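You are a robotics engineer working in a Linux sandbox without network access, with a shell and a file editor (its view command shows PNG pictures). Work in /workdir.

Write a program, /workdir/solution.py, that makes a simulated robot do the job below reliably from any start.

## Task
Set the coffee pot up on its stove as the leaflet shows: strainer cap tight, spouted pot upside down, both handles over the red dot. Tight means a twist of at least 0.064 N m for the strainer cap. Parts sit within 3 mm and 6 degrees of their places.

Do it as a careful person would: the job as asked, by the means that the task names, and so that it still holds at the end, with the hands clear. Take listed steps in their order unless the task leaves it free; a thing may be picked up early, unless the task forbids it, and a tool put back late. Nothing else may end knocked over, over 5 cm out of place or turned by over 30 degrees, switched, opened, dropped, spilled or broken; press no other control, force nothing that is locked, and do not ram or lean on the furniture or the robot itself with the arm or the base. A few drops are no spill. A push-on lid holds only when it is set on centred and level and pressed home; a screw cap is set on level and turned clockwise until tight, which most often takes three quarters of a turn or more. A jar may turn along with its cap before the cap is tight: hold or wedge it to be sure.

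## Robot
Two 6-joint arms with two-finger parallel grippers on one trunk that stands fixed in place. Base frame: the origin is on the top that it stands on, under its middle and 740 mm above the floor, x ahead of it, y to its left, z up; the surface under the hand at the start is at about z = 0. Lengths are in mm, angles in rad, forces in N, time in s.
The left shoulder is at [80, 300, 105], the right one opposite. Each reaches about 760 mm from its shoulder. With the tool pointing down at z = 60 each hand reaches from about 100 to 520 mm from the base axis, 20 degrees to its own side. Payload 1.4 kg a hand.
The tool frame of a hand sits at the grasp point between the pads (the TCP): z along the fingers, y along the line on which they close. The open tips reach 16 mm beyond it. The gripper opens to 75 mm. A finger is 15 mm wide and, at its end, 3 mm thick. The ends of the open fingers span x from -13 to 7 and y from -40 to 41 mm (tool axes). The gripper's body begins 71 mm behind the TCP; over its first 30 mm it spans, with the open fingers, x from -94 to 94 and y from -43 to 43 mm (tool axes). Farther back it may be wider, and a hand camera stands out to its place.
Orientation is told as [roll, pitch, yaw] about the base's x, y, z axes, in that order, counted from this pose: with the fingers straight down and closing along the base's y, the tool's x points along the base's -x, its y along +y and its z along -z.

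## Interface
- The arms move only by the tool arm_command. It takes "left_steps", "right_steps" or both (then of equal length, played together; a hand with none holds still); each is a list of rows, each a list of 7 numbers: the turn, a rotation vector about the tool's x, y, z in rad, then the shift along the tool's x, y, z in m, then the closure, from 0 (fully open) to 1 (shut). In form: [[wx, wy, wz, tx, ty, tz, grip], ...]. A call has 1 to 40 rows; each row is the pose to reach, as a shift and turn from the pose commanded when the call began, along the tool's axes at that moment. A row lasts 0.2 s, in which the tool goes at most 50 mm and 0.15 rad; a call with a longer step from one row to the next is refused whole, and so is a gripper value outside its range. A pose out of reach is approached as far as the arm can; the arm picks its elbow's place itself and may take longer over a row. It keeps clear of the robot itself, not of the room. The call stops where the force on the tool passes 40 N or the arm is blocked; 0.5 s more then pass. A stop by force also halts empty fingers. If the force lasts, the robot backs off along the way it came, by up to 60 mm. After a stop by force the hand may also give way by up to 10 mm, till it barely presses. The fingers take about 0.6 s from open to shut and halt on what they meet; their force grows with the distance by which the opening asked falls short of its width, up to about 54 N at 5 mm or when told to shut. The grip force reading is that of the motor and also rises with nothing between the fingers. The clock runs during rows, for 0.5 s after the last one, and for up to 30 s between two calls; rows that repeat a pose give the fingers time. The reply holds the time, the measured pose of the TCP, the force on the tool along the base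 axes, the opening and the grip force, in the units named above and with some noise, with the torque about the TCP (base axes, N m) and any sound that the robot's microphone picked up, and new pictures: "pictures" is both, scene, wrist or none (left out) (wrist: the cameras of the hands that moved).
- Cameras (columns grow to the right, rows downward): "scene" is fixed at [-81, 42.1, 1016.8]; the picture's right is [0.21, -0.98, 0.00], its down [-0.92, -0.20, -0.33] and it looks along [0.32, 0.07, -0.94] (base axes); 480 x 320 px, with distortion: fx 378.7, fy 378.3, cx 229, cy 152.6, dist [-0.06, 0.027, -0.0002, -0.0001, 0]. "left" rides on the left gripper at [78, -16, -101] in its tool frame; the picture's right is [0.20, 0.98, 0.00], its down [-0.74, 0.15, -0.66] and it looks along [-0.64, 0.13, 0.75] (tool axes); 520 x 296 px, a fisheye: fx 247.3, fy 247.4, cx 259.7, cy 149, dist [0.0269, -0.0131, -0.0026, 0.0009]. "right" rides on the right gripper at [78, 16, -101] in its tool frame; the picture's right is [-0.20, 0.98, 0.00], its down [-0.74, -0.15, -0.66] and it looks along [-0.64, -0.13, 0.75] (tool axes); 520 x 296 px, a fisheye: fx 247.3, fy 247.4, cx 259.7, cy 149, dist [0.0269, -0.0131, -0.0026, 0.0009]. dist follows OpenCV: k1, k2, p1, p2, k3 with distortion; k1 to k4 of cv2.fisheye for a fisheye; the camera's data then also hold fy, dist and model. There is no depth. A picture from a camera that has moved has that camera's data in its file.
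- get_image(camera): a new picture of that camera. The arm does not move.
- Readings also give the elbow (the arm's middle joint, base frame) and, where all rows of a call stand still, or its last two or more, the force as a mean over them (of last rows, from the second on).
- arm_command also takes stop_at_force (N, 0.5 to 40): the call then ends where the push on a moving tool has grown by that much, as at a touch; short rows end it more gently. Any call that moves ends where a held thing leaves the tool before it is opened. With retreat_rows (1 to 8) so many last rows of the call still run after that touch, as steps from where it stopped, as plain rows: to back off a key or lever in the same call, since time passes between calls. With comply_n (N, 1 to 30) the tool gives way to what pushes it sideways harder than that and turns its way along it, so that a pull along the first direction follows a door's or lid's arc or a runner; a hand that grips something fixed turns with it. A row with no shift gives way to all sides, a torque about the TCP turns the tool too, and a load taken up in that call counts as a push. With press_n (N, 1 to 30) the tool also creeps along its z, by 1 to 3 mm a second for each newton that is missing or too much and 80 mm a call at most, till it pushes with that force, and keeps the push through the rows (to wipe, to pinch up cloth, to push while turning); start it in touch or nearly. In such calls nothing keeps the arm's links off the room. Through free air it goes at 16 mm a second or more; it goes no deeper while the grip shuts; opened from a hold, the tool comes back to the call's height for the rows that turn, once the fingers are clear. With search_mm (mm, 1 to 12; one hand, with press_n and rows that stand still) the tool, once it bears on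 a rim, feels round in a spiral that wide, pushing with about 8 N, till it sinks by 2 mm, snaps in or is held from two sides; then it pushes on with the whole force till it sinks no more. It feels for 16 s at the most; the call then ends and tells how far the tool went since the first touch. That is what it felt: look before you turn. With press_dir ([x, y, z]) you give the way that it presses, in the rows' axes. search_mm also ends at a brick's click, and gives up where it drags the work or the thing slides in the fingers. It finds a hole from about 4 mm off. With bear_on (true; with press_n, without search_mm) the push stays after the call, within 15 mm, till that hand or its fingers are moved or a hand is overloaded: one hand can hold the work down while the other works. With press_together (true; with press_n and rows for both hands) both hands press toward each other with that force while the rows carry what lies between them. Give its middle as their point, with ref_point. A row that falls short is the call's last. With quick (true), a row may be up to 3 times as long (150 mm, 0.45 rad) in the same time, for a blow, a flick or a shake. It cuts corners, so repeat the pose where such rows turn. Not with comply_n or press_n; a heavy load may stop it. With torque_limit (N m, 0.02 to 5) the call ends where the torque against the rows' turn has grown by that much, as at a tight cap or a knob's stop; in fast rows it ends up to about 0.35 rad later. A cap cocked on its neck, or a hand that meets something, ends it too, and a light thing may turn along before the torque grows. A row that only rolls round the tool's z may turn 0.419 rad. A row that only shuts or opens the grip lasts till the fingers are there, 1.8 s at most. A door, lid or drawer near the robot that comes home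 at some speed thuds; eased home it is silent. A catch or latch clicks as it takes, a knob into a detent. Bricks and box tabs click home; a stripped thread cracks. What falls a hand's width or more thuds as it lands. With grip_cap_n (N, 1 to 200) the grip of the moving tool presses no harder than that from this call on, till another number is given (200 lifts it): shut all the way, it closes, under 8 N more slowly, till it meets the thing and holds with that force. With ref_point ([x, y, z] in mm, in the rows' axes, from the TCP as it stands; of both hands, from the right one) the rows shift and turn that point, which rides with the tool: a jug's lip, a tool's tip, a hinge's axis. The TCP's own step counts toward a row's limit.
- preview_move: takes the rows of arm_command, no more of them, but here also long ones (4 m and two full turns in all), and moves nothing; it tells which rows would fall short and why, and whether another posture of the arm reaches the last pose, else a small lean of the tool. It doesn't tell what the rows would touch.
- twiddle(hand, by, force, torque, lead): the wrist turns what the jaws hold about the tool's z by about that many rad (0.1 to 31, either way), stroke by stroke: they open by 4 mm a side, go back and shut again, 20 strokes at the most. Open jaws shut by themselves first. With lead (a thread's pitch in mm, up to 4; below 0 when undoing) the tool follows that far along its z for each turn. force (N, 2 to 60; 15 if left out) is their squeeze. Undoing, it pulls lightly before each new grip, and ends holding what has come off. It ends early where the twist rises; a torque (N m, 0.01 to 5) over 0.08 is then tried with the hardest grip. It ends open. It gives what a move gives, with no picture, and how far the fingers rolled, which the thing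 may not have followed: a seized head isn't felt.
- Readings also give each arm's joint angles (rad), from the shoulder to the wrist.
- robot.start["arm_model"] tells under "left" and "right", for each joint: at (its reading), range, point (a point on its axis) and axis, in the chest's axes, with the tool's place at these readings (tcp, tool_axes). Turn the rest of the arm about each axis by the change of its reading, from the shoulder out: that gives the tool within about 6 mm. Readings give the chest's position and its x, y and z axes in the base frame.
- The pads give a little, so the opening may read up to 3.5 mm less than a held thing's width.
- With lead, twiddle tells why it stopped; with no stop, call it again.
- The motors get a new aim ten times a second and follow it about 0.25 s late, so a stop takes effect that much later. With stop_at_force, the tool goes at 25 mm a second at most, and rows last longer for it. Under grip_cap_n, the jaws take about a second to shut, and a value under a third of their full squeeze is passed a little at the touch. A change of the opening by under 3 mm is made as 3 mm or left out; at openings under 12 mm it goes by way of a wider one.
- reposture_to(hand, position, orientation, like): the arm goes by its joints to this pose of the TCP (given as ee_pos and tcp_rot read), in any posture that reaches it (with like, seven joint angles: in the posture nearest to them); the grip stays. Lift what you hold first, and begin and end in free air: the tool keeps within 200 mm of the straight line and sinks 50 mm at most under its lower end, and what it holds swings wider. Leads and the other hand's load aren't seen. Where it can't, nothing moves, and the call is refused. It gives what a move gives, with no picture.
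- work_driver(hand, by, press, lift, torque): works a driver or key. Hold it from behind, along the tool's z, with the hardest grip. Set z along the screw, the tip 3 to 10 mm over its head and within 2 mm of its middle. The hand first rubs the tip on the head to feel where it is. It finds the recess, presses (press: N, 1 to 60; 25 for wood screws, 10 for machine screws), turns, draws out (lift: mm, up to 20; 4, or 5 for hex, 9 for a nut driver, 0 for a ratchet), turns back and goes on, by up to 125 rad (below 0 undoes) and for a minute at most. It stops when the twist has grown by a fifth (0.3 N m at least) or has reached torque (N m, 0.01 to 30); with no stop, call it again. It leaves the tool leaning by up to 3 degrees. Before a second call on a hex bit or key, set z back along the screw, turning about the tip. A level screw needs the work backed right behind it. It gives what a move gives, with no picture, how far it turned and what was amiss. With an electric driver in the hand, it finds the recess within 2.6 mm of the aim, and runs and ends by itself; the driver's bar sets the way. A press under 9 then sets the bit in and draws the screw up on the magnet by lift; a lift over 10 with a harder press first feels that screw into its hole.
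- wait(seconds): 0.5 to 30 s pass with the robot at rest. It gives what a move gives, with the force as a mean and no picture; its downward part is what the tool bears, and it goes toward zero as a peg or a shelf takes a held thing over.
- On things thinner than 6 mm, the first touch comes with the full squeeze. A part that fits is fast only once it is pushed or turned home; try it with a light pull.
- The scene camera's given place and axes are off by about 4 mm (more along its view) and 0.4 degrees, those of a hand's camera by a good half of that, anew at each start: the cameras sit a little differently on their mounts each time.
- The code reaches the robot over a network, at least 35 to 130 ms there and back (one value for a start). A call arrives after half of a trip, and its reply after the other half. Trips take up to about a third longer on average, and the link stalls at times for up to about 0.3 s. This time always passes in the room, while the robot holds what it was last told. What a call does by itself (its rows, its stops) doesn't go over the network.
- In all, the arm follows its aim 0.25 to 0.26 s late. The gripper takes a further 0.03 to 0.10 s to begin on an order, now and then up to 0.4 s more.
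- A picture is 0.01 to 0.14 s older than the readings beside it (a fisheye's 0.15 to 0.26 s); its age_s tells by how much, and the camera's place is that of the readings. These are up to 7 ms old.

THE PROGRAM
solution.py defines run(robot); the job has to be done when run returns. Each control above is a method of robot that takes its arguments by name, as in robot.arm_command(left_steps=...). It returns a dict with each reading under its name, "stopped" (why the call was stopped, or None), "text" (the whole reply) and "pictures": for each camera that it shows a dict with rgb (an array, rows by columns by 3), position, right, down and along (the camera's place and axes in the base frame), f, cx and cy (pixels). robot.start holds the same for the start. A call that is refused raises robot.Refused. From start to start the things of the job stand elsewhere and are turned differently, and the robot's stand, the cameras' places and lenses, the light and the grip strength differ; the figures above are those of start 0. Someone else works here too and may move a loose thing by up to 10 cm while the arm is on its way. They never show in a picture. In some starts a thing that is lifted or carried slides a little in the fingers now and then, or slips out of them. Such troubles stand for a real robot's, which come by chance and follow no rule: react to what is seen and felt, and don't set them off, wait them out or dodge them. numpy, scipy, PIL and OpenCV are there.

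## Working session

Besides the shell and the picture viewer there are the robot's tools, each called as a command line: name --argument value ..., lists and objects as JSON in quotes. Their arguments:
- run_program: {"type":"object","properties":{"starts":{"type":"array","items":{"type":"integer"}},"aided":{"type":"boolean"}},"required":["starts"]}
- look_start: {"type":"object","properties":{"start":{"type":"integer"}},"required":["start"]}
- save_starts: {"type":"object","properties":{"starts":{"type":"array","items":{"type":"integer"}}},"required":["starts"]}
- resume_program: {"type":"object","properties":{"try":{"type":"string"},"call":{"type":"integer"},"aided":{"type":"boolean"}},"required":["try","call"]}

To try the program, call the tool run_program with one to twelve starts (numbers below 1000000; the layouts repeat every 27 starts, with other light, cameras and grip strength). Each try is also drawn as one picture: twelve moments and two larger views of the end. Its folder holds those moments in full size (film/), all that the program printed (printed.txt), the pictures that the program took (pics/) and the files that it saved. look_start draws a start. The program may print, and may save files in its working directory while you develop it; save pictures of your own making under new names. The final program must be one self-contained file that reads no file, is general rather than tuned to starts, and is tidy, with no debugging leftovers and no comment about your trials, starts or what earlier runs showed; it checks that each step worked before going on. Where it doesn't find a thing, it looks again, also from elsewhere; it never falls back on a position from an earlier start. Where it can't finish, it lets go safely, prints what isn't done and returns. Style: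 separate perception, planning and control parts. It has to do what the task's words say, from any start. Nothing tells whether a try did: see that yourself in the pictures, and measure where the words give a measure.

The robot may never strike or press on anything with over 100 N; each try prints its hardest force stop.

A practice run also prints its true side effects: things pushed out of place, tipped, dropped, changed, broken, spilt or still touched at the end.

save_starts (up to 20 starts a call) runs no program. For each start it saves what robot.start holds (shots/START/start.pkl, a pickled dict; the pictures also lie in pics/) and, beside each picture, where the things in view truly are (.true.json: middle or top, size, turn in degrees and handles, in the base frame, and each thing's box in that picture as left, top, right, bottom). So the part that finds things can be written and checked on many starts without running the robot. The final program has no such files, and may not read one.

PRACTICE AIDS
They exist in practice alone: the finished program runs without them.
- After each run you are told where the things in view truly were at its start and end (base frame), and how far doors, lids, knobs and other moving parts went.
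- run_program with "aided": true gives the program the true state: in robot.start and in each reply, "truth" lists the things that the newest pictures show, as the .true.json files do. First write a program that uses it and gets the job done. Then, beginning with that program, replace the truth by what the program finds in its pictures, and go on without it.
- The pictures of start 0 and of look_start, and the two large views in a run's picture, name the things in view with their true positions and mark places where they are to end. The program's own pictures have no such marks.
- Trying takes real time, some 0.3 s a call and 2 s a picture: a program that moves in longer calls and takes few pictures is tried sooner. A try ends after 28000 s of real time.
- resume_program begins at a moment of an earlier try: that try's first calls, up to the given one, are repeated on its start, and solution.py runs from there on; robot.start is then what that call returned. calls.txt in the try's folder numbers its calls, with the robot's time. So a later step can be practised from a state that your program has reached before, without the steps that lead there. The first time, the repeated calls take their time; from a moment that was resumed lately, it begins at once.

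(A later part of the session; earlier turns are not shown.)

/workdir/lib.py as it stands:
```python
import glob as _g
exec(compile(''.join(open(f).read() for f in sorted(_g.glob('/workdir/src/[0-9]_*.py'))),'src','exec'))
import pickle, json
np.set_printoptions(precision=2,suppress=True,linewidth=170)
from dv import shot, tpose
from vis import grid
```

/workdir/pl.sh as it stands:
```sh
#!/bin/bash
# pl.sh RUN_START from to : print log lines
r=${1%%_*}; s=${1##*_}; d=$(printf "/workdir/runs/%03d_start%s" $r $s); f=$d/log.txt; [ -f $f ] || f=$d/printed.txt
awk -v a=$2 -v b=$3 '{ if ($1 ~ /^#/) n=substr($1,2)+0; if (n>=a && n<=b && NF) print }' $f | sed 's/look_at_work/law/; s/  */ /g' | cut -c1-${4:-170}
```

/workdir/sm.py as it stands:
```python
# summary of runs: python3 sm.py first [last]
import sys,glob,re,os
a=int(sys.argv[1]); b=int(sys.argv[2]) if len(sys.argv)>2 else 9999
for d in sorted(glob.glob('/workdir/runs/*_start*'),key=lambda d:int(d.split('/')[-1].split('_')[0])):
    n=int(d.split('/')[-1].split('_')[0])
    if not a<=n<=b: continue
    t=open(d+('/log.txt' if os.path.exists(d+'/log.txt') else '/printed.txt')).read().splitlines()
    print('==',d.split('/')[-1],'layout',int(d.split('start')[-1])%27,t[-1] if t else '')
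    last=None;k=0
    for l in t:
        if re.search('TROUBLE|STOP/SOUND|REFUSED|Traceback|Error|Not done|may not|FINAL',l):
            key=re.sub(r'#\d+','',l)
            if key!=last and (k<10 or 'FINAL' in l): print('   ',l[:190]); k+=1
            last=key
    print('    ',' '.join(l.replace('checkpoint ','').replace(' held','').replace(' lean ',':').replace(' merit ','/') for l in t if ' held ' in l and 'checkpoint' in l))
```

run_program --starts '[27,28,29,30,31,32,33,34,35,36,37,38]' --aided true

```text
start 27: the program ran to its end; ended at 587 s after 225 calls; force stops 0; side effects: none; picture: runs/032_start27/film.png
truly, at the start (base frame, mm): spirit stove middle [192.0, 37.0, 34.0], turned -153.0 degrees; brass burner middle [121.0, -139.0, 12.0], turned -110.0 degrees; water boiler middle [306.0, 482.0, 30.0], turned 114.0 degrees; coffee basket middle [293.0, 298.0, 34.0], turned 109.0 degrees; spouted pot middle [334.0, -28.0, 30.0], turned 87.0 degrees; strainer cap middle [400.0, 223.0, 6.0], turned 168.0 degrees; leaflet middle [624.0, 47.0, 133.0], turned -81.0 degrees
truly, at the end (base frame, mm): spirit stove middle [192.0, 37.0, 34.0], turned -153.0 degrees; brass burner middle [211.0, 47.0, 28.0], turned -22.0 degrees; water boiler middle [183.0, 35.0, 86.0], turned -153.0 degrees; coffee basket middle [210.0, 48.0, 100.0], turned 81.0 degrees; spouted pot middle [197.0, 42.0, 149.0], turned -153.0 degrees
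END [] 1 troubles

start 28: the program ran to its end; ended at 380 s after 160 calls; force stops 0; side effects: none; picture: runs/032_start28/film.png
truly, at the start (base frame, mm): spirit stove middle [143.0, 92.0, 34.0], turned 98.0 degrees; brass burner middle [341.0, -121.0, 12.0], turned -50.0 degrees; water boiler middle [291.0, 65.0, 30.0], turned 70.0 degrees; coffee basket middle [266.0, 242.0, 34.0], turned 114.0 degrees; spouted pot middle [171.0, -64.0, 30.0], turned 165.0 degrees; strainer cap middle [442.0, 293.0, 6.0], turned -19.0 degrees; leaflet middle [612.0, 154.0, 133.0], turned -87.0 degrees
truly, at the end (base frame, mm): spirit stove middle [143.0, 92.0, 34.0], turned 98.0 degrees; water boiler middle [140.0, 101.0, 86.0], turned 101.0 degrees; coffee basket middle [121.0, 138.0, 44.0], turned 138.0 degrees; spouted pot middle [171.0, -64.0, 30.0], turned 165.0 degrees; strainer cap middle [442.0, 293.0, 6.0], turned -19.0 degrees
END ['the basket in the boiler'] 9 troubles

start 29: the program ran to its end; ended at 612 s after 240 calls; force stops 0; side effects: none; picture: runs/032_start29/film.png
truly, at the start (base frame, mm): spirit stove middle [200.0, -3.0, 34.0], turned -29.0 degrees; brass burner middle [382.0, 7.0, 12.0], turned 130.0 degrees; water boiler middle [265.0, 200.0, 30.0], turned 175.0 degrees; coffee basket middle [434.0, 244.0, 34.0], turned -159.0 degrees; spouted pot middle [361.0, -299.0, 30.0], turned -157.0 degrees; strainer cap middle [309.0, 412.0, 6.0], turned -91.0 degrees; leaflet middle [606.0, 40.0, 133.0], turned -89.0 degrees
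truly, at the end (base frame, mm): spirit stove middle [200.0, -3.0, 34.0], turned -29.0 degrees; brass burner middle [181.0, 8.0, 28.0], turned 11.0 degrees; water boiler middle [207.0, -7.0, 86.0], turned -29.0 degrees; coffee basket middle [180.0, 7.0, 100.0], turned 130.0 degrees; spouted pot middle [192.0, 0.0, 149.0], turned -29.0 degrees; strainer cap middle [180.0, 7.0, 130.0], turned -171.0 degrees
END [] 0 troubles

start 30: the program ran to its end; ended at 470 s after 161 calls; force stops 0; side effects: none; picture: runs/032_start30/film.png
truly, at the start (base frame, mm): spirit stove middle [357.0, 209.0, 34.0], turned -119.0 degrees; brass burner middle [321.0, -8.0, 12.0], turned -66.0 degrees; water boiler middle [120.0, 145.0, 30.0], turned -69.0 degrees; coffee basket middle [196.0, 342.0, 34.0], turned -144.0 degrees; spouted pot middle [262.0, -189.0, 30.0], turned -119.0 degrees; strainer cap middle [346.0, 411.0, 6.0], turned 28.0 degrees; leaflet middle [569.0, 206.0, 133.0], turned -88.0 degrees
truly, at the end (base frame, mm): spirit stove middle [357.0, 209.0, 34.0], turned -119.0 degrees; brass burner middle [321.0, -8.0, 12.0], turned -66.0 degrees; water boiler middle [120.0, 145.0, 30.0], turned -69.0 degrees; coffee basket middle [196.0, 342.0, 34.0], turned -144.0 degrees; strainer cap middle [346.0, 411.0, 6.0], turned 28.0 degrees; leaflet middle [569.0, 206.0, 133.0], turned -88.0 degrees
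END ['the burner in its ring'] 8 troubles

start 31: the program ran to its end; ended at 573 s after 215 calls; force stops 0; side effects: none; picture: runs/032_start31/film.png
truly, at the start (base frame, mm): spirit stove middle [101.0, -118.0, 34.0], turned 176.0 degrees; brass burner middle [319.0, -102.0, 12.0], turned -10.0 degrees; water boiler middle [272.0, 188.0, 30.0], turned -138.0 degrees; coffee basket middle [501.0, 218.0, 34.0], turned 147.0 degrees; spouted pot middle [340.0, -229.0, 30.0], turned 65.0 degrees; strainer cap middle [305.0, 307.0, 6.0], turned -69.0 degrees; leaflet middle [531.0, -104.0, 133.0], turned -89.0 degrees
truly, at the end (base frame, mm): spirit stove middle [101.0, -118.0, 34.0], turned 176.0 degrees; brass burner middle [122.0, -120.0, 28.0], turned -15.0 degrees; water boiler middle [93.0, -118.0, 86.0], turned 175.0 degrees; coffee basket middle [123.0, -121.0, 100.0], turned 52.0 degrees; spouted pot middle [109.0, -120.0, 149.0], turned 176.0 degrees; strainer cap middle [123.0, -121.0, 130.0], turned 175.0 degrees; leaflet middle [531.0, -104.0, 133.0], turned -89.0 degrees
END [] 1 troubles

start 32: the program ran to its end; ended at 578 s after 228 calls; force stops 0; side effects: none; picture: runs/032_start32/film.png
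truly, at the start (base frame, mm): spirit stove middle [194.0, 89.0, 34.0], turned -9.0 degrees; brass burner middle [384.0, 0.0, 12.0], turned 99.0 degrees; water boiler middle [281.0, 234.0, 30.0], turned -68.0 degrees; coffee basket middle [339.0, 73.0, 34.0], turned -171.0 degrees; spouted pot middle [372.0, -147.0, 30.0], turned 119.0 degrees; strainer cap middle [231.0, 357.0, 6.0], turned -48.0 degrees; leaflet middle [574.0, 61.0, 133.0], turned -98.0 degrees
truly, at the end (base frame, mm): spirit stove middle [194.0, 89.0, 34.0], turned -9.0 degrees; brass burner middle [173.0, 92.0, 28.0], turned 40.0 degrees; water boiler middle [201.0, 88.0, 86.0], turned -10.0 degrees; coffee basket middle [171.0, 93.0, 100.0], turned 115.0 degrees; spouted pot middle [186.0, 90.0, 149.0], turned -10.0 degrees
END [] 0 troubles

start 33: the program ran to its end; ended at 569 s after 220 calls; force stops 0; side effects: none; picture: runs/032_start33/film.png
truly, at the start (base frame, mm): spirit stove middle [297.0, -1.0, 34.0], turned 4.0 degrees; brass burner middle [408.0, 98.0, 12.0], turned -101.0 degrees; water boiler middle [212.0, 214.0, 30.0], turned -153.0 degrees; coffee basket middle [234.0, 458.0, 34.0], turned 75.0 degrees; spouted pot middle [233.0, -237.0, 30.0], turned -99.0 degrees; strainer cap middle [445.0, 399.0, 6.0], turned -71.0 degrees; leaflet middle [621.0, 114.0, 133.0], turned -80.0 degrees
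truly, at the end (base frame, mm): spirit stove middle [297.0, -1.0, 34.0], turned 4.0 degrees; brass burner middle [275.0, -2.0, 28.0], turned 173.0 degrees; water boiler middle [305.0, -1.0, 86.0], turned 4.0 degrees; coffee basket middle [274.0, -3.0, 100.0], turned 16.0 degrees; spouted pot middle [288.0, -2.0, 149.0], turned 5.0 degrees; strainer cap middle [274.0, -3.0, 130.0], turned -138.0 degrees
END [] 0 troubles

start 34: the program ran to its end; ended at 754 s after 307 calls; force stops 0; side effects: none; picture: runs/032_start34/film.png
truly, at the start (base frame, mm): spirit stove middle [161.0, -1.0, 34.0], turned 145.0 degrees; brass burner middle [447.0, -306.0, 12.0], turned 169.0 degrees; water boiler middle [380.0, 316.0, 30.0], turned 169.0 degrees; coffee basket middle [133.0, 174.0, 34.0], turned 4.0 degrees; spouted pot middle [288.0, -233.0, 30.0], turned 130.0 degrees; strainer cap middle [218.0, 179.0, 6.0], turned -104.0 degrees; leaflet middle [522.0, 24.0, 133.0], turned -98.0 degrees
truly, at the end (base frame, mm): spirit stove middle [161.0, -1.0, 34.0], turned 145.0 degrees; brass burner middle [179.0, -13.0, 28.0], turned 128.0 degrees; water boiler middle [154.0, 4.0, 86.0], turned 144.0 degrees; coffee basket middle [179.0, -13.0, 100.0], turned -4.0 degrees; spouted pot middle [167.0, -4.0, 149.0], turned 145.0 degrees; strainer cap middle [179.0, -13.0, 130.0], turned 159.0 degrees
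END [] 2 troubles

start 35: the program ran to its end; ended at 741 s after 306 calls; force stops 1, the hardest at 40 N; side effects: none; picture: runs/032_start35/film.png
truly, at the start (base frame, mm): spirit stove middle [226.0, 20.0, 34.0], turned 89.0 degrees; brass burner middle [138.0, 192.0, 12.0], turned -25.0 degrees; water boiler middle [361.0, -37.0, 30.0], turned 59.0 degrees; coffee basket middle [37.0, -115.0, 34.0], turned -170.0 degrees; spouted pot middle [244.0, 251.0, 30.0], turned -114.0 degrees; strainer cap middle [76.0, 99.0, 6.0], turned -5.0 degrees
truly, at the end (base frame, mm): spirit stove middle [226.0, 19.0, 34.0], turned 89.0 degrees; brass burner middle [225.0, -2.0, 28.0], turned -8.0 degrees; water boiler middle [226.0, 27.0, 86.0], turned 87.0 degrees; coffee basket middle [225.0, -3.0, 100.0], turned -148.0 degrees; spouted pot middle [225.0, 11.0, 149.0], turned 89.0 degrees
END [] 2 troubles

start 36: the program ran to its end; ended at 576 s after 229 calls; force stops 0; side effects: none; picture: runs/032_start36/film.png
truly, at the start (base frame, mm): spirit stove middle [143.0, -84.0, 34.0], turned -72.0 degrees; brass burner middle [396.0, -275.0, 12.0], turned -75.0 degrees; water boiler middle [163.0, 190.0, 30.0], turned -72.0 degrees; coffee basket middle [362.0, -53.0, 34.0], turned -172.0 degrees; spouted pot middle [487.0, -420.0, 30.0], turned -171.0 degrees; strainer cap middle [398.0, 202.0, 6.0], turned 11.0 degrees; leaflet middle [585.0, -95.0, 133.0], turned -97.0 degrees
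truly, at the end (base frame, mm): spirit stove middle [143.0, -84.0, 34.0], turned -72.0 degrees; brass burner middle [136.0, -63.0, 28.0], turned -60.0 degrees; water boiler middle [144.0, -93.0, 86.0], turned -75.0 degrees; coffee basket middle [136.0, -65.0, 100.0], turned -115.0 degrees; spouted pot middle [141.0, -79.0, 149.0], turned -72.0 degrees; strainer cap middle [136.0, -65.0, 130.0], turned -82.0 degrees
END [] 0 troubles

start 37: the program ran to its end; ended at 516 s after 208 calls; force stops 0; side effects: none; picture: runs/032_start37/film.png
truly, at the start (base frame, mm): spirit stove middle [315.0, -429.0, 34.0], turned -23.0 degrees; brass burner middle [537.0, -215.0, 12.0], turned -165.0 degrees; water boiler middle [148.0, 42.0, 30.0], turned 132.0 degrees; coffee basket middle [360.0, -67.0, 34.0], turned 119.0 degrees; spouted pot middle [625.0, -410.0, 30.0], turned 23.0 degrees; strainer cap middle [203.0, -215.0, 6.0], turned 176.0 degrees
truly, at the end (base frame, mm): spirit stove middle [315.0, -428.0, 34.0], turned -23.0 degrees; brass burner middle [295.0, -420.0, 28.0], turned 170.0 degrees; water boiler middle [323.0, -432.0, 86.0], turned -26.0 degrees; coffee basket middle [296.0, -418.0, 100.0], turned 71.0 degrees; spouted pot middle [309.0, -424.0, 149.0], turned -25.0 degrees; strainer cap middle [296.0, -418.0, 130.0], turned 135.0 degrees
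END [] 0 troubles

start 38: the program ran to its end; ended at 545 s after 214 calls; force stops 0; side effects: none; picture: runs/032_start38/film.png
truly, at the start (base frame, mm): spirit stove middle [179.0, 45.0, 34.0], turned 148.0 degrees; brass burner middle [227.0, -91.0, 12.0], turned -51.0 degrees; water boiler middle [256.0, 218.0, 30.0], turned 90.0 degrees; coffee basket middle [345.0, 398.0, 34.0], turned -175.0 degrees; spouted pot middle [397.0, -134.0, 30.0], turned -7.0 degrees; strainer cap middle [349.0, 98.0, 6.0], turned -3.0 degrees; leaflet middle [601.0, 28.0, 133.0], turned -90.0 degrees
truly, at the end (base frame, mm): spirit stove middle [179.0, 45.0, 34.0], turned 148.0 degrees; brass burner middle [198.0, 34.0, 28.0], turned -44.0 degrees; water boiler middle [172.0, 50.0, 86.0], turned 146.0 degrees; coffee basket middle [197.0, 34.0, 100.0], turned 113.0 degrees; spouted pot middle [186.0, 42.0, 149.0], turned 146.0 degrees; strainer cap middle [197.0, 34.0, 130.0], turned -78.0 degrees
END [] 0 troubles
```

```bash
cd /workdir && python3 sm.py 32 | cut -c1-220
```

```text
== 032_start32 layout 5 END []
    FINAL bur 0.4/16/y0/t0 boi 1.6/56/y-1/t0 bas 1.9/66/y0/t0 cap 1.9/124/y-0/t0 pot 1.1/119/y-1/t0 calls 227
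     #26 burner left:0.38/34 #44 boiler left:0.12/33 #60 basket left:0.38/30 #78 cap left:0.25/32 #200 pot right:0.12/33 #216 pot left:0.25/29
== 032_start38 layout 11 END []
    FINAL bur 0.9/16/y0/t0 boi 0.5/56/y-2/t0 bas 0.5/66/y-0/t0 cap 0.5/124/y0/t0 pot 0.8/119/y-2/t0 calls 213
     #27 burner left:0.38/34 #45 boiler left:0.12/34 #64 basket left:0.25/31 #83 cap left:0.12/33 #200 pot right:0.52/25
== 032_start33 layout 6 END []
    FINAL bur 0.7/16/y0/t0 boi 0.8/56/y0/t0 bas 1.6/66/y0/t0 cap 1.6/124/y-0/t0 pot 2.1/119/y1/t0 calls 219
     #26 burner left:0.38/34 #44 boiler left:0.00/29 #64 basket left:0.38/30 #85 cap left:0.25/31 #208 pot right:0.25/27
== 032_start30 layout 3 END ['the burner in its ring']
    #35 TROUBLE ('could not find the pot',) complete<work<run<run<run<<module>
    Not done: the burner in its ring; the boiler on the posts; the basket in the boiler; the cap on the basket; the cap tight; the boiler's handle over the dot; the pot on top; the pot's handle 
    FINAL bur 240.3/0/y0/t0 boi 263.9/0/y50/t0 bas 206.0/0/y-0/t0 cap 184.4/0/y0/t0 calls 160
     
== 032_start28 layout 1 END ['the basket in the boiler']
    #62 STOP/SOUND stopped in row 6 (left hand): the held thing left the tool; the commanded pose is now the measured one [] hover<put_on<bring
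    #62 TROUBLE ('the left arm was stopped: stopped in row 6 (left hand): the held thing left the tool; the commanded pose is now the measured one',) play<follow<_follow<travel<hover<put_on
    #82 TROUBLE ('could not find the basket',) complete<work<run<run<run<<module>
    Not done: the basket in the boiler; the cap on the basket; the cap tight; the boiler's handle over the dot; the pot on top; the pot's handle over the dot
    FINAL bur 1.0/16/y-0/t0 boi 0.9/56/y3/t0 bas 71.8/5/y0/t90 cap 370.2/0/y-0/t0 pot 143.9/0/y67/t0 calls 159
     #25 burner left:0.38/34 #44 boiler left:0.12/33 #61 basket left:0.38/30
== 032_start35 layout 8 END []
    #96 TROUBLE ('the burner does not go onto its seat',) seat<put_on<bring<place<work<run
    #150 STOP/SOUND stopped in row 4 (right hand): the force on the tool passed its limit at 40 N (the readings are from after the stop); the commanded pose is now the measured one [] grip<bring
    #150 TROUBLE ('the right arm was stopped: stopped in row 4 (right hand): the force on the tool passed its limit at 40 N (the readings are from after the stop); the commanded pose is now the 
    FINAL bur 0.8/16/y-0/t0 boi 1.3/56/y-2/t0 bas 0.8/66/y0/t0 cap 0.8/124/y-0/t0 pot 1.3/119/y0/t0 calls 305
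     #27 burner right:0.52/28 #110 burner right:0.38/38 #134 boiler right:0.12/34 #166 basket right:0.25/37 #190 cap right:0.12/32 #292 pot left:0.38/29
== 032_start29 layout 2 END []
    FINAL bur 0.6/16/y0/t0 boi 0.5/56/y0/t0 bas 1.3/66/y0/t0 cap 1.3/124/y-0/t0 pot 1.9/119/y0/t0 calls 239
     #36 burner left:0.38/34 #67 boiler left:0.12/34 #86 basket left:0.25/32 #106 cap left:0.12/33 #226 pot right:0.52/26
== 032_start37 layout 10 END []
    FINAL bur 0.5/16/y-0/t0 boi 1.1/56/y-3/t0 bas 1.8/66/y0/t0 cap 1.8/124/y0/t0 pot 1.8/119/y-2/t0 calls 207
     #28 burner right:0.38/34 #50 boiler right:0.12/34 #67 basket right:0.25/30 #86 cap right:0.12/32 #190 pot right:0.52/28
== 032_start27 layout 0 END []
    #71 TROUBLE ('the basket has slid in the fingers',) lift<bring<place<work<run<run
    FINAL bur 0.3/16/y0/t0 boi 2.3/56/y0/t0 bas 1.7/66/y-0/t0 cap 1.7/124/y-0/t0 pot 2.2/119/y0/t0 calls 224
     #26 burner left:0.38/34 #47 boiler left:0.12/34 #78 basket left:0.25/36 #96 cap left:0.12/32 #209 pot left:-0.30/25
== 032_start34 layout 7 END []
    #21 TROUBLE ('the burner is not where it was',) __init__<expect<check<reach_for<bring<place
    #84 TROUBLE ('the burner does not go onto its seat',) seat<put_on<bring<place<work<run
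    FINAL bur 0.5/16/y-0/t0 boi 0.5/56/y-1/t0 bas 0.5/66/y-0/t0 cap 0.5/124/y0/t0 pot 1.0/119/y0/t0 calls 306
     #32 burner right:0.68/28 #99 burner right:0.38/45 #121 boiler left:0.12/34 #140 basket right:0.38/30 #161 cap left:0.25/32 #292 pot right:0.25/26
== 032_start36 layout 9 END []
    FINAL bur 0.7/16/y0/t0 boi 0.5/56/y-3/t0 bas 1.5/66/y-0/t0 cap 1.5/124/y-0/t0 pot 1.7/119/y0/t0 calls 228
     #29 burner right:0.38/34 #52 boiler right:0.52/28 #81 basket right:0.38/30 #101 cap left:0.25/31 #215 pot right:0.38/30
== 032_start31 layout 4 END []
    #63 TROUBLE ('the basket has been moved',) check<reach_for<bring<place<work<run
    FINAL bur 0.7/16/y0/t0 boi 1.2/56/y-1/t0 bas 1.6/66/y-0/t0 cap 1.6/124/y-0/t0 pot 1.8/119/y0/t0 calls 214
     #26 burner right:0.38/34 #47 boiler left:0.25/30 #71 basket left:0.85/20 #93 cap left:0.38/30 #201 pot right:0.38/22
```

View /workdir/runs/032_start28/film.png

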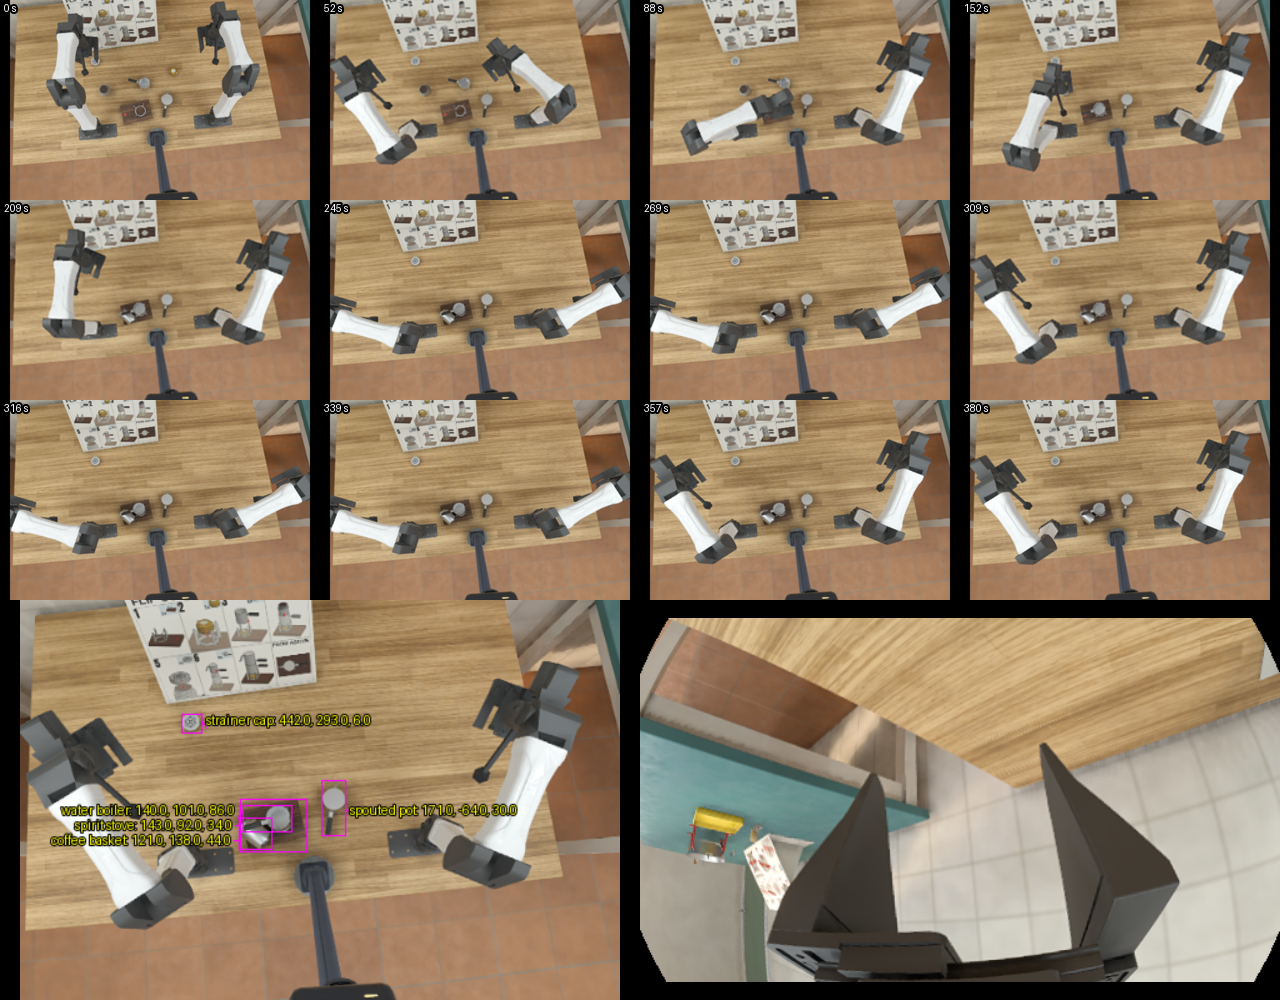

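View /workdir/runs/032_start30/film.png

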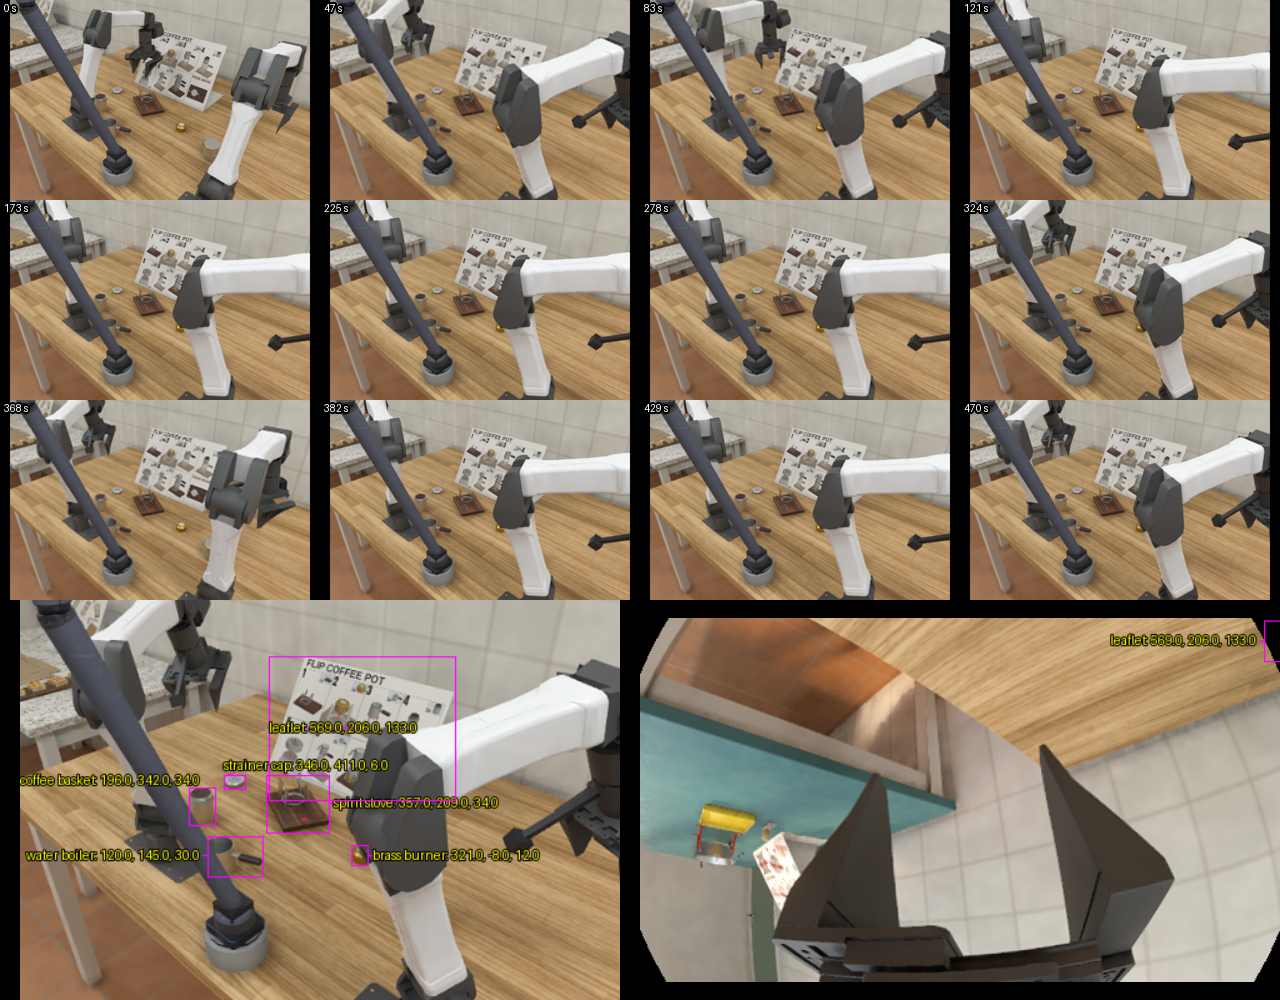

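```bash
cd /workdir && cat src/5_eyes.py src/3_perception.py
```

```text
# ======================================================================================
# Perception: from pictures to the estimate
# ======================================================================================

CANS = ("boiler", "pot")
TABLE_AREA = (-200, -860, 760, 860)
SEARCH_ORDER = {"stove": 0.48, "burner": 0.28, "boiler": 0.45, "pot": 0.45, "basket": 0.4, "cap": 0.38}

# How a thing may move unnoticed, and from how many pixels on that is believed.
SLID_IN_FINGERS, PUSHED_ON_SEAT = (np.array([2.5, 0.3, 3, 0.015, 0.1, 0.06]), 1.0), (spread_of(3, 4, 0.1, 0.12), 2.0)


def on_table(across, yaw):
    """The doubt about a thing that stands on the table."""
    return spread_of(across, 0.05, 0.0005, yaw)


def trust(fit):
    return 0.0 if fit is None or fit.surprise > 30 else fit.support


class Eyes:
    """Keeps the estimate up to date from pictures."""

    def __init__(self, world):
        self.world = world
        self.opening = dict.fromkeys(HANDS, FULL_OPENING)
        self.wood = {}
        self.leaflet = None
        self.fixtures = MAST + ARM_STANDS
        self.confirmed = set()
        self.mistakes = []
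        self.barred = {hand: [] for hand in HANDS}
        self.table_points = [(0.0, 0.0), *(foot[:2] for foot in FOOT.values())]

    def balls_of(self, hand):
        return arm_balls(hand, self.world.joints[hand], finger_balls(self.opening[hand]), self.world.pose_of(hand))

    def solids_of(self, name):
        frame = self.world.pose_of(name)
        return [solid.placed(frame) for solid in THINGS[name].solids]

    def prepare(self, camera, data):
        """The picture, with what the robot and the fixtures hide marked in it."""
        picture = Picture(data, self.wood.get(camera))
        self.wood[camera] = picture.wood
        if camera in HANDS:
            self.world.move_joints(camera, joints_for(camera, picture.pose @ inverse(CAMERA_IN_TOOL[camera])))
            picture.pose = self.world.pose_of((camera, "camera"))
            picture.mask_fingers(inverse(self.world.value[camera, "camera"]), self.opening[camera])
        else:
            for hand in HANDS:
                picture.mask_balls(self.balls_of(hand))
            picture.mask_solids(MAST + ARM_STANDS)
        return picture

    def find_leaflet(self, picture):
        found = find(picture, picture.materials(), LEAFLET_PATCHES, (-500, -1000, 1000, 1000), 12, 90, 0.2)[0]
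        if found.score > 0.2:
            self.leaflet = upright(found.x, found.y, 0, found.yaw)
            # The wall is taken to be close behind the leaflet, unless the arms are farther back.
            balls = np.vstack([self.balls_of(hand) for hand in HANDS])
            depth = max(WALL_BEHIND_LEAFLET, (carry(inverse(self.leaflet), balls[:, :3])[:, 1] + balls[:, 3]).max() + 15)
            self.fixtures += [solid.placed(self.leaflet) for solid in LEAFLET_SOLIDS + [WALL.placed(upright(y=depth))]]

    def materials_in(self, picture):
        """The materials in a picture, but for those that are printed on the leaflet."""
        usable = picture.usable.copy()
        if self.leaflet is not None:
            picture.mask_solids([solid.placed(self.leaflet) for solid in LEAFLET_SOLIDS])
        materials, picture.usable = picture.materials(), usable
        return materials

    def map_table(self, picture):
        """Notes where a picture shows bare table."""
        spots = lattice(range(60, 500, 20), range(-460, 461, 20), [0])
        wood = sample(self.materials_in(picture)["wood"], picture.project(spots[:, None] + ring(20, 0, 12)))
        self.table_points += list(spots[wood.min(1) > 0.3, :2])

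    def is_on_table(self, spot, margin):
        things = [self.world.pose_of(name)[:2, 3] for name in self.confirmed if self.world.parent[name] is None]
        hull = cv2.convexHull(np.float32(self.table_points + things))
        return cv2.pointPolygonTest(hull, (float(spot[0]), float(spot[1])), True) > margin

    def scan(self, picture, doubt):
        """Searches the whole table for the things that are not known yet."""
        materials, fixtures = self.materials_in(picture), SolidSet(self.fixtures)
        for name in [name for name in SEARCH_ORDER if name not in self.world.things()]:
            kinds = CANS if name in CANS else [name]
            finds = [found for kind in kinds for found in find(
                picture, materials, THINGS[kind].patches, TABLE_AREA, 4, 48 if THINGS[kind].has_yaw else 1, count=5)]
            for found in sorted(finds, reverse=True):
                place = upright(found.x, found.y, 0, found.yaw)
                is_mistake = any(other in kinds and norm(spot - place[:2, 3]) < 30 for other, spot in self.mistakes)
                if (found.score > SEARCH_ORDER[name] and not is_mistake and not self.is_taken(place, name)
                        and fixtures.distances(np.array([[found.x, found.y, 15]])).min() > 10):
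                    self.world.put(name, None, place, on_table(doubt, 0.12))
                    break

    def forget(self, name):
        """Gives up a thing's place. A find that was never confirmed is not taken again."""
        if name not in self.confirmed:
            self.mistakes.append((name, self.world.pose_of(name)[:2, 3]))
        for lost in self.world.with_riders(name):
            self.confirmed.discard(lost)
            del self.world.parent[lost]

    def unevenness(self, picture, name):
        """How mottled a can's top is: the boiler is open there, the pot shows its flat bottom."""
        points = np.vstack([ring(radius, 60, radius) for radius in range(3, 25, 3)])
        pixels = picture.project(carry(self.world.pose_of(name), points))
        is_shown = sample(picture.usable, pixels) > 0.99
        light = np.log(sample(cv2.GaussianBlur(picture.channels[BLUE], (0, 0), 1), pixels, 1.0))[is_shown]
        x, y, _ = points[is_shown].T
        terms = np.column_stack([x ** 0, x, y, x * x, x * y, y * y])
        return np.abs(light - terms @ np.linalg.lstsq(terms, light, rcond=None)[0]).mean()

    def outline_of(self, name, picture, in_camera):
        """The thing's edges that nothing hides."""
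        eye = inverse(in_camera)[:3, 3]
        outline = Outline(THINGS[name].edges, eye, self.world.parent[name] is None)
        points = carry(picture.pose @ in_camera, outline.points)
        is_hidden = sample(picture.usable, picture.project(points)) < 0.5 if len(points) else np.zeros(0, bool)
        for solid in THINGS[name].solids:
            is_hidden |= solid.hides(outline.points, eye, -1.5)
        for other in set(self.world.things()) - {name}:
            for solid in self.solids_of(other):
                is_hidden |= solid.hides(points, picture.pose[:3, 3], 0.5)
        outline.keep(~is_hidden)
        return outline

    def fit(self, name, picture, guess, spread):
        outline = self.outline_of(name, picture, guess)
        if (~outline.is_faint).sum() < 12 or norm(guess[:3, 3]) > 450:
            return None
        fit = fit_edges(picture, outline, guess, spread)
        return fit if len(fit.slopes) else None

    def observe(self, hand, picture, wanted):
        """Fits what a hand's picture shows, and searches for the wanted things. Returns those found."""
        world, seen = self.world, set()
        for name in dict.fromkeys([*wanted, *(name for name in THINGS if name in self.confirmed)]):
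            if world.parent[name] is not None:
                is_seen = self.follow(hand, picture, name, may_have_slipped=name in wanted)
            else:
                is_sure = np.trace(world.doubt(name, (hand, "camera"))[:3, :3]) < 8 ** 2
                is_seen = is_sure and self.follow(hand, picture, name)
                if not is_seen and (name in wanted or (is_sure and self.is_gone(hand, picture, name))):
                    is_seen = self.seek(hand, picture, name)
            if is_seen:
                seen.add(name)
        return seen

    def fit_in_place(self, hand, picture, name, shift=np.zeros(6), sunk=0.0):
        """Fits a thing about where it is expected, or so much lower, allowing for a shift."""
        world, camera = self.world, (hand, "camera")
        picture.pose = world.pose_of(camera)
        spread = world.doubt(name, camera) + world.slack(name, shift)
        return self.fit(name, picture, world.relative(name, camera)[0] @ upright(z=-sunk), spread)

    def is_gone(self, hand, picture, name):
        """Whether a thing's place is in plain view, and the thing is not there."""
        fit = self.fit_in_place(hand, picture, name)
        return fit is not None and len(fit.slopes) > 30 and fit.support < 0.25

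    def follow(self, hand, picture, name, may_have_slipped=False):
        """Corrects the estimate by a thing that is about where it is expected. Tells whether it is."""
        fit = self.fit_in_place(hand, picture, name)
        if may_have_slipped and fit is not None and trust(fit) < 0.8:
            is_held = self.world.parent[name] in HANDS
            shift, least = SLID_IN_FINGERS if is_held else PUSHED_ON_SEAT
            fits = {sunk: self.fit_in_place(hand, picture, name, shift, sunk)
                    for sunk in np.arange(0, GRIP_DEPTH[name] if is_held and trust(fit) < 0.5 else 1, 5)}
            sunk, shifted = max(fits.items(), key=lambda item: trust(item[1]) - 0.004 * item[0])
            if trust(shifted) > max(trust(fit) + 0.2, 0.65):
                if trust(fit) == 0 or pixels_between(fit, shifted) > least:
                    self.world.value[name] = self.world.value[name] @ upright(z=-sunk)
                    self.world.loosen(name, shift)
                    fit = shifted
                elif trust(fit) < 0.5:
                    return True
        if trust(fit) < 0.5:
            return False
        self.world.correct(name, (hand, "camera"), fit.pose, fit.information, fit.pull)
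        return True

    def seek(self, hand, picture, name, reach=130):
        """Searches the table round a thing's last place for it, and fits it there."""
        world, camera, thing = self.world, (hand, "camera"), THINGS[name]
        picture.pose = world.pose_of(camera)
        x, y = world.pose_of(name)[:2, 3]
        for found in find(picture, self.materials_in(picture), thing.patches,
                          (x - reach, y - reach, x + reach, y + reach), 3, 60 if thing.has_yaw else 1, count=3):
            place = upright(found.x, found.y, 0, found.yaw if thing.has_yaw else yaw_of(world.pose_of(name)))
            if found.score < 0.2 or self.is_taken(place, name):
                continue
            guess = inverse(picture.pose) @ place
            fit = self.fit(name, picture, guess, self.spread_after_find(name, camera, guess))
            if fit and fit.support > 0.55:
                miss = to_twist(inverse(world.relative(name, camera)[0]) @ fit.pose)
                expected = world.doubt(name, camera) + np.diag(spread_of(0.5, 2, 0.03, 0.03) ** 2)
                if miss @ np.linalg.solve(expected, miss) > 16:
                    world.put(name, None, place, on_table(60, 0.6))
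                world.correct(name, camera, fit.pose, fit.information, fit.pull)
                return True
        return False

    def is_taken(self, place, name):
        """Whether another thing is known to be there."""
        solids = [solid for other in self.world.things() if other != name and self.world.parent[other] is None
                  for solid in self.solids_of(other)]
        return bool(solids) and SolidSet(solids).distances(carry(place, [(0, 0, 10)])).min() < 12

    def spread_after_find(self, name, camera, guess):
        """What stays in doubt once it is known where in the picture a thing shows."""
        top = pose((0, 0, THINGS[name].patches[0][1][0, 2]))
        ray = inverse(guess @ top)[:3, 3]
        across = (np.eye(3) - np.outer(unit(ray), unit(ray))) @ adjoint(inverse(top))[:3]
        information = across.T @ across / 3 ** 2 + np.diag([0, 0, 0, 0, 0, 1 / 0.08 ** 2])
        spread = self.world.doubt(name, camera) + np.diag(on_table(60, 0.6) ** 2)
        return np.linalg.solve(np.eye(6) + spread @ information, spread)


# ======================================================================================
# Perception: pictures
# ======================================================================================

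def ramp(values, start, end):
    return np.clip((values - start) / (end - start), 0, 1)


def sample(image, pixels, outside=0.0):
    pixels = np.asarray(pixels, np.float32)
    rows = pixels.reshape(len(pixels), -1, 2)
    return cv2.remap(image, rows[..., 0], rows[..., 1], cv2.INTER_LINEAR,
                     borderValue=outside).reshape(pixels.shape[:-1])


class Picture:
    """A picture with its lens, balanced on the colour of the table."""

    def __init__(self, data, usual_wood=None):
        axes = np.array([data["right"], data["down"], data["along"]], float).T
        self.pose = pose(data["position"], Rotation.from_matrix(axes).as_matrix())
        self.focal = np.array([data["f"], data.get("fy", data["f"])])
        self.centre = np.array([data["cx"], data["cy"]])
        self.distortion = np.array(data.get("dist", np.zeros(5)), float)
        self.is_fisheye = data.get("model") == "fisheye"
        rgb = np.asarray(data["rgb"], np.float32) + 4
        self.wood = self.table_colour(rgb, usual_wood)
        self.balanced = rgb / self.wood
        red, green, blue = np.moveaxis(self.balanced * np.float32([165, 135, 95]), -1, 0)
        self.channels = [(red + 2 * green + blue) / 4, red - blue, red - green, blue.copy()]
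        self.usable = np.ones(rgb.shape[:2], np.float32)
        if self.is_fisheye:
            rows, columns = np.indices(rgb.shape[:2])
            self.usable[np.hypot(columns - self.centre[0], rows - self.centre[1]) > 250] = 0

    @staticmethod
    def table_colour(rgb, usual):
        red, green, blue = np.moveaxis(rgb, -1, 0)
        tint, hue = (red - blue) / (red + blue), (green - blue) / np.maximum(red - blue, 1)
        wood = (tint > 0.13) & (tint < 0.45) & (hue > 0.48) & (hue < 0.9) & (green > 70)
        if wood.mean() < 0.05:
            return np.float32([169, 139, 99]) if usual is None else usual
        return np.median(rgb[wood], axis=0)

    def pixels(self, points):
        """Where points, given in the camera's frame, show; far outside where they cannot."""
        x, y, z = np.moveaxis(points, -1, 0)
        k = self.distortion
        if self.is_fisheye:
            radius = np.hypot(x, y) + 1e-9
            angle = np.arctan2(radius, z)
            square = angle ** 2
            scale = angle * (1 + square * (k[0] + square * (k[1] + square * (k[2] + square * k[3])))) / radius
            flat, is_seen = np.stack([x * scale, y * scale], -1), angle < 1.4
        else:
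            x, y = x / np.maximum(z, 1), y / np.maximum(z, 1)
            square = x * x + y * y
            scale = 1 + square * (k[0] + square * (k[1] + square * k[4]))
            flat = np.stack([x * scale + 2 * k[2] * x * y + k[3] * (square + 2 * x * x),
                             y * scale + 2 * k[3] * x * y + k[2] * (square + 2 * y * y)], -1)
            is_seen = square < 2.2
        return np.where(is_seen[..., None], flat * self.focal + self.centre, -999.0)

    def project(self, points):
        return self.pixels(carry(inverse(self.pose), points))

    def mask_hull(self, points, grow=0):
        """Marks the hull of points, given in the camera's frame, as of no use."""
        pixels = self.pixels(points)
        pixels = pixels[pixels[:, 0] > -900]
        if len(pixels) > 2:
            hull = cv2.convexHull(np.round(pixels).astype(np.int32))
            cv2.fillConvexPoly(self.usable, hull, 0)
            if grow:
                cv2.polylines(self.usable, [hull], True, 0, 2 * grow)

    def mask_balls(self, balls):
        for *centre, radius in balls:
            centre = carry(inverse(self.pose), centre)
            if centre[2] > 1.5 * radius:
                self.mask_hull(centre + ring(radius, 0, 10))

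    def mask_solids(self, solids):
        for solid in solids:
            self.mask_hull(carry(inverse(self.pose), solid.outline()))

    def mask_fingers(self, tool_in_camera, opening):
        for side, k in itertools.product((-1, 1), range(len(FINGER_PROFILE) - 1)):
            corners = [(x, side * (opening / 2 + y), z) for z, back, front, thick in FINGER_PROFILE[k:k + 2]
                       for x in (back, front) for y in (0, thick)]
            self.mask_hull(carry(tool_in_camera, corners), grow=4)
        self.mask_hull(carry(tool_in_camera, lattice((-98, 10), range(-70, 71, 20), (-66, -90))))

    def materials(self):
        """For each material, from -1 to 1 how well a pixel agrees with it; 0 where hidden."""
        red, green, blue = np.moveaxis(np.log(cv2.GaussianBlur(self.balanced, (0, 0), 0.5)), -1, 0)
        light, cold = green, blue - red
        reddish = red - green + 0.35 * cold
        metal = ramp(cold, 0.2, 0.4)
        brown = ramp(reddish, 0.02, 0.06) * ramp(light, -0.1, -0.35) * ramp(cold, 0.48, 0.36)
        black = ramp(light, -0.35, -0.75)
        brass = ramp(cold, -0.05, -0.28) * ramp(reddish, 0.1, 0.03)
        chances = {
            "metal": metal, "thin metal": ramp(cold, 0.04, 0.2), "bright metal": metal * ramp(light, -0.55, -0.25),
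            "brown": brown, "black": black, "brass": brass, "red": ramp(reddish, 0.12, 0.24),
            "wood": ramp(cold, 0.32, 0.14) * (1 - black) * ramp(reddish, 0.09, 0.05) * (1 - 0.5 * brass)}
        return {name: ((2 * chance - 1) * self.usable).astype(np.float32)
                for name, chance in chances.items()}


# ======================================================================================
# Perception: finding things by their colours
# ======================================================================================

Find = namedtuple("Find", "score x y yaw")


def find(picture, materials, patches, area, step, turns, strictness=0.5, count=1):
    """The best places on the table, within (x0, y0, x1, y1), for a set of coloured patches."""
    margin = int(max(norm(points[:, :2]).max() for _, points in patches) / step) + 2
    xs, ys = np.arange(area[0], area[2], step), np.arange(area[1], area[3], step)
    grid = np.stack(np.meshgrid(area[0] + step * np.arange(-margin, len(xs) + margin),
                                area[1] + step * np.arange(-margin, len(ys) + margin), [0.0],
                                indexing="ij"), -1)[:, :, 0]
    layers = {(material, z): sample(materials[material], picture.project(grid + (0, 0, z)))
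              for material, points in patches for z in set(points[:, 2])}
    best, best_yaw = np.full((len(xs), len(ys)), -1.0), np.zeros((len(xs), len(ys)))
    for yaw in np.arange(turns) * 2 * pi / turns:
        agreements = []
        for material, points in patches:
            cells = np.round(carry(upright(yaw=yaw), points) / step).astype(int) + margin
            agreements.append(sum(layers[material, z][i:i + len(xs), j:j + len(ys)]
                                  for (i, j, _), z in zip(cells, points[:, 2])) / len(points))
        score = (1 - strictness) * np.mean(agreements, 0) + strictness * np.min(agreements, 0)
        best_yaw[score > best] = yaw
        best = np.maximum(best, score)
    best = cv2.GaussianBlur(best, (0, 0), 0.7)
    finds = []
    for _ in range(count):
        i, j = np.unravel_index(best.argmax(), best.shape)
        finds.append(Find(float(best[i, j]), xs[i], ys[j], best_yaw[i, j]))
        best[np.hypot(*np.meshgrid(xs - xs[i], ys - ys[j], indexing="ij")) < 45] = -1
    return finds
```

```bash
cd /workdir && ./pl.sh 32_30 0 40 200; cat lg.py | head -120
```

```text
#6 confirm l stove | sto 0.98/137/2 
#7 calibrate l stove | sto 0.99/137/1 
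#8 calibrate l stove | sto 0.94/111/2 
#9 calibrate l stove | sto 0.96/127/0 
#11 calibrate r stove | sto 0.97/114/2 
#12 calibrate r stove | sto 0.85/111/3 
#13 calibrate r stove | sto 0.98/127/2 
#14 confirm r boiler | boi 1.00/88/3 sto 0.98/130/2 
#16 confirm l basket | bas 0.95/86/1 sto 1.00/100/2 
#17 confirm l cap | cap 0.95/64/1 sto 0.84/77/0 
#19 confirm r burner | bur 1.00/32/1 sto 0.69/16/1 boi 1.00/30/1 
#26 searches l | sto 0.99/140/0 bur 1.00/32/1 
#27 searches l | sto 0.98/134/0 bur 1.00/32/0 cap 0.87/46/0 
#28 searches l | sto 0.99/70/1 bas 0.88/81/0 cap 0.91/64/2 
#29 searches l | 
#31 searches r | bur 1.00/32/1 
#32 searches r | bur 1.00/32/0 
#33 searches r | bur 1.00/32/0 
#34 searches r | 
#35 searches r | 
#35 TROUBLE ('could not find the pot',) complete<work<run<run<run<<module>
Setback: could not find the pot
from lib import *
import glob,sys
def folder(run):
    a=str(run).split('_'); return glob.glob('/workdir/runs/%03d_start%s'%(int(a[0]),a[1] if len(a)>1 else '*'))[0]
def load(run):
    d=folder(run); L=pickle.load(open(d+'/log.pkl','rb'))
    for e in L:
        for c,p in e.get('pics',{}).items(): p['rgb']=cv2.imdecode(np.frombuffer(p['rgb'],np.uint8),1)
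    return L
def calls(L): return {e['n']:e for e in L if 'reply' in e}
def looks(L): return {e['n']:e for e in L if e['call']=='look'}
def truth(e):
    out={}
    for t in e['reply'].get('truth') or []:
        n=t['name'].split()[-1]; out[n]=np.r_[tpose(n,t)[:2],t['foot_top_z'],t['yaw'],t['tilt']]
    return out
def rebuild(L,n,which='after'):
    k=looks(L)[n]; w=World(); w.__dict__.update({a:(dict(b) if isinstance(b,dict) else b.copy()) for a,b in k['before'].items()})
    if which=='after': w.__dict__.update({a:dict(b) for a,b in k['after'].items()})
    e=Eyes(w); e.opening=dict(k['opening']); e.leaflet=k['leaflet']; h=k['hand']
    return w,e,h,e.prepare(h,calls(L)[n]['pics'][h])
def draw(L,n,scale=1,over=True):
    c=calls(L)[n]; im=cv2.resize(list(c['pics'].values())[0]['rgb'][...,::-1],None,fx=scale,fy=scale,interpolation=cv2.INTER_CUBIC).copy()
    if n in looks(L) and over:
        w,e,h,p=rebuild(L,n)
        for name in w.things():
            g=w.relative(name,(h,'camera'))[0]; o=e.outline_of(name,p,g)
            for u in p.pixels(carry(g,o.points)): cv2.circle(im,tuple(int(x) for x in ((u+.5)*scale-.5)*8),8 if scale>1 else 5,(0,255,0),-1,cv2.LINE_AA,3)
    cv2.putText(im,str(n),(40,20),0,.6,(255,0,255),2); return im
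def state(run,n):
    """world, eyes, stack at a checkpoint"""
    L=pickle.load(open(folder(run)+'/log.pkl','rb')); e=[e for e in L if e['call']=='checkpoint' and e['n']==n][-1]
    w=World(); w.__dict__.update(e['state']['world']); ey=Eyes(w); ey.__dict__.update(e['state']['eyes']); ey.fixtures=[Solid(*f) for f in e['fixtures']]
    ey.fixtures[:len(MAST)+len(ARM_STANDS)]=MAST+ARM_STANDS
    st=Stack(w); st.__dict__.update(e['state']['stack']); return w,ey,st,e['more']
if __name__=='__main__':
    L=load(sys.argv[1]); ns=[int(x) for x in sys.argv[2].split(',')]; sc=float(sys.argv[3]) if len(sys.argv)>3 else 1
    for n in ns: print(n,{k:v.round(0).tolist() for k,v in truth(calls(L)[n]).items() if k!='leaflet'} if len(sys.argv)>4 else '')
    cv2.imwrite('v/a.png',grid([draw(L,n,sc) for n in ns],3 if sc<=1 else 2))
```

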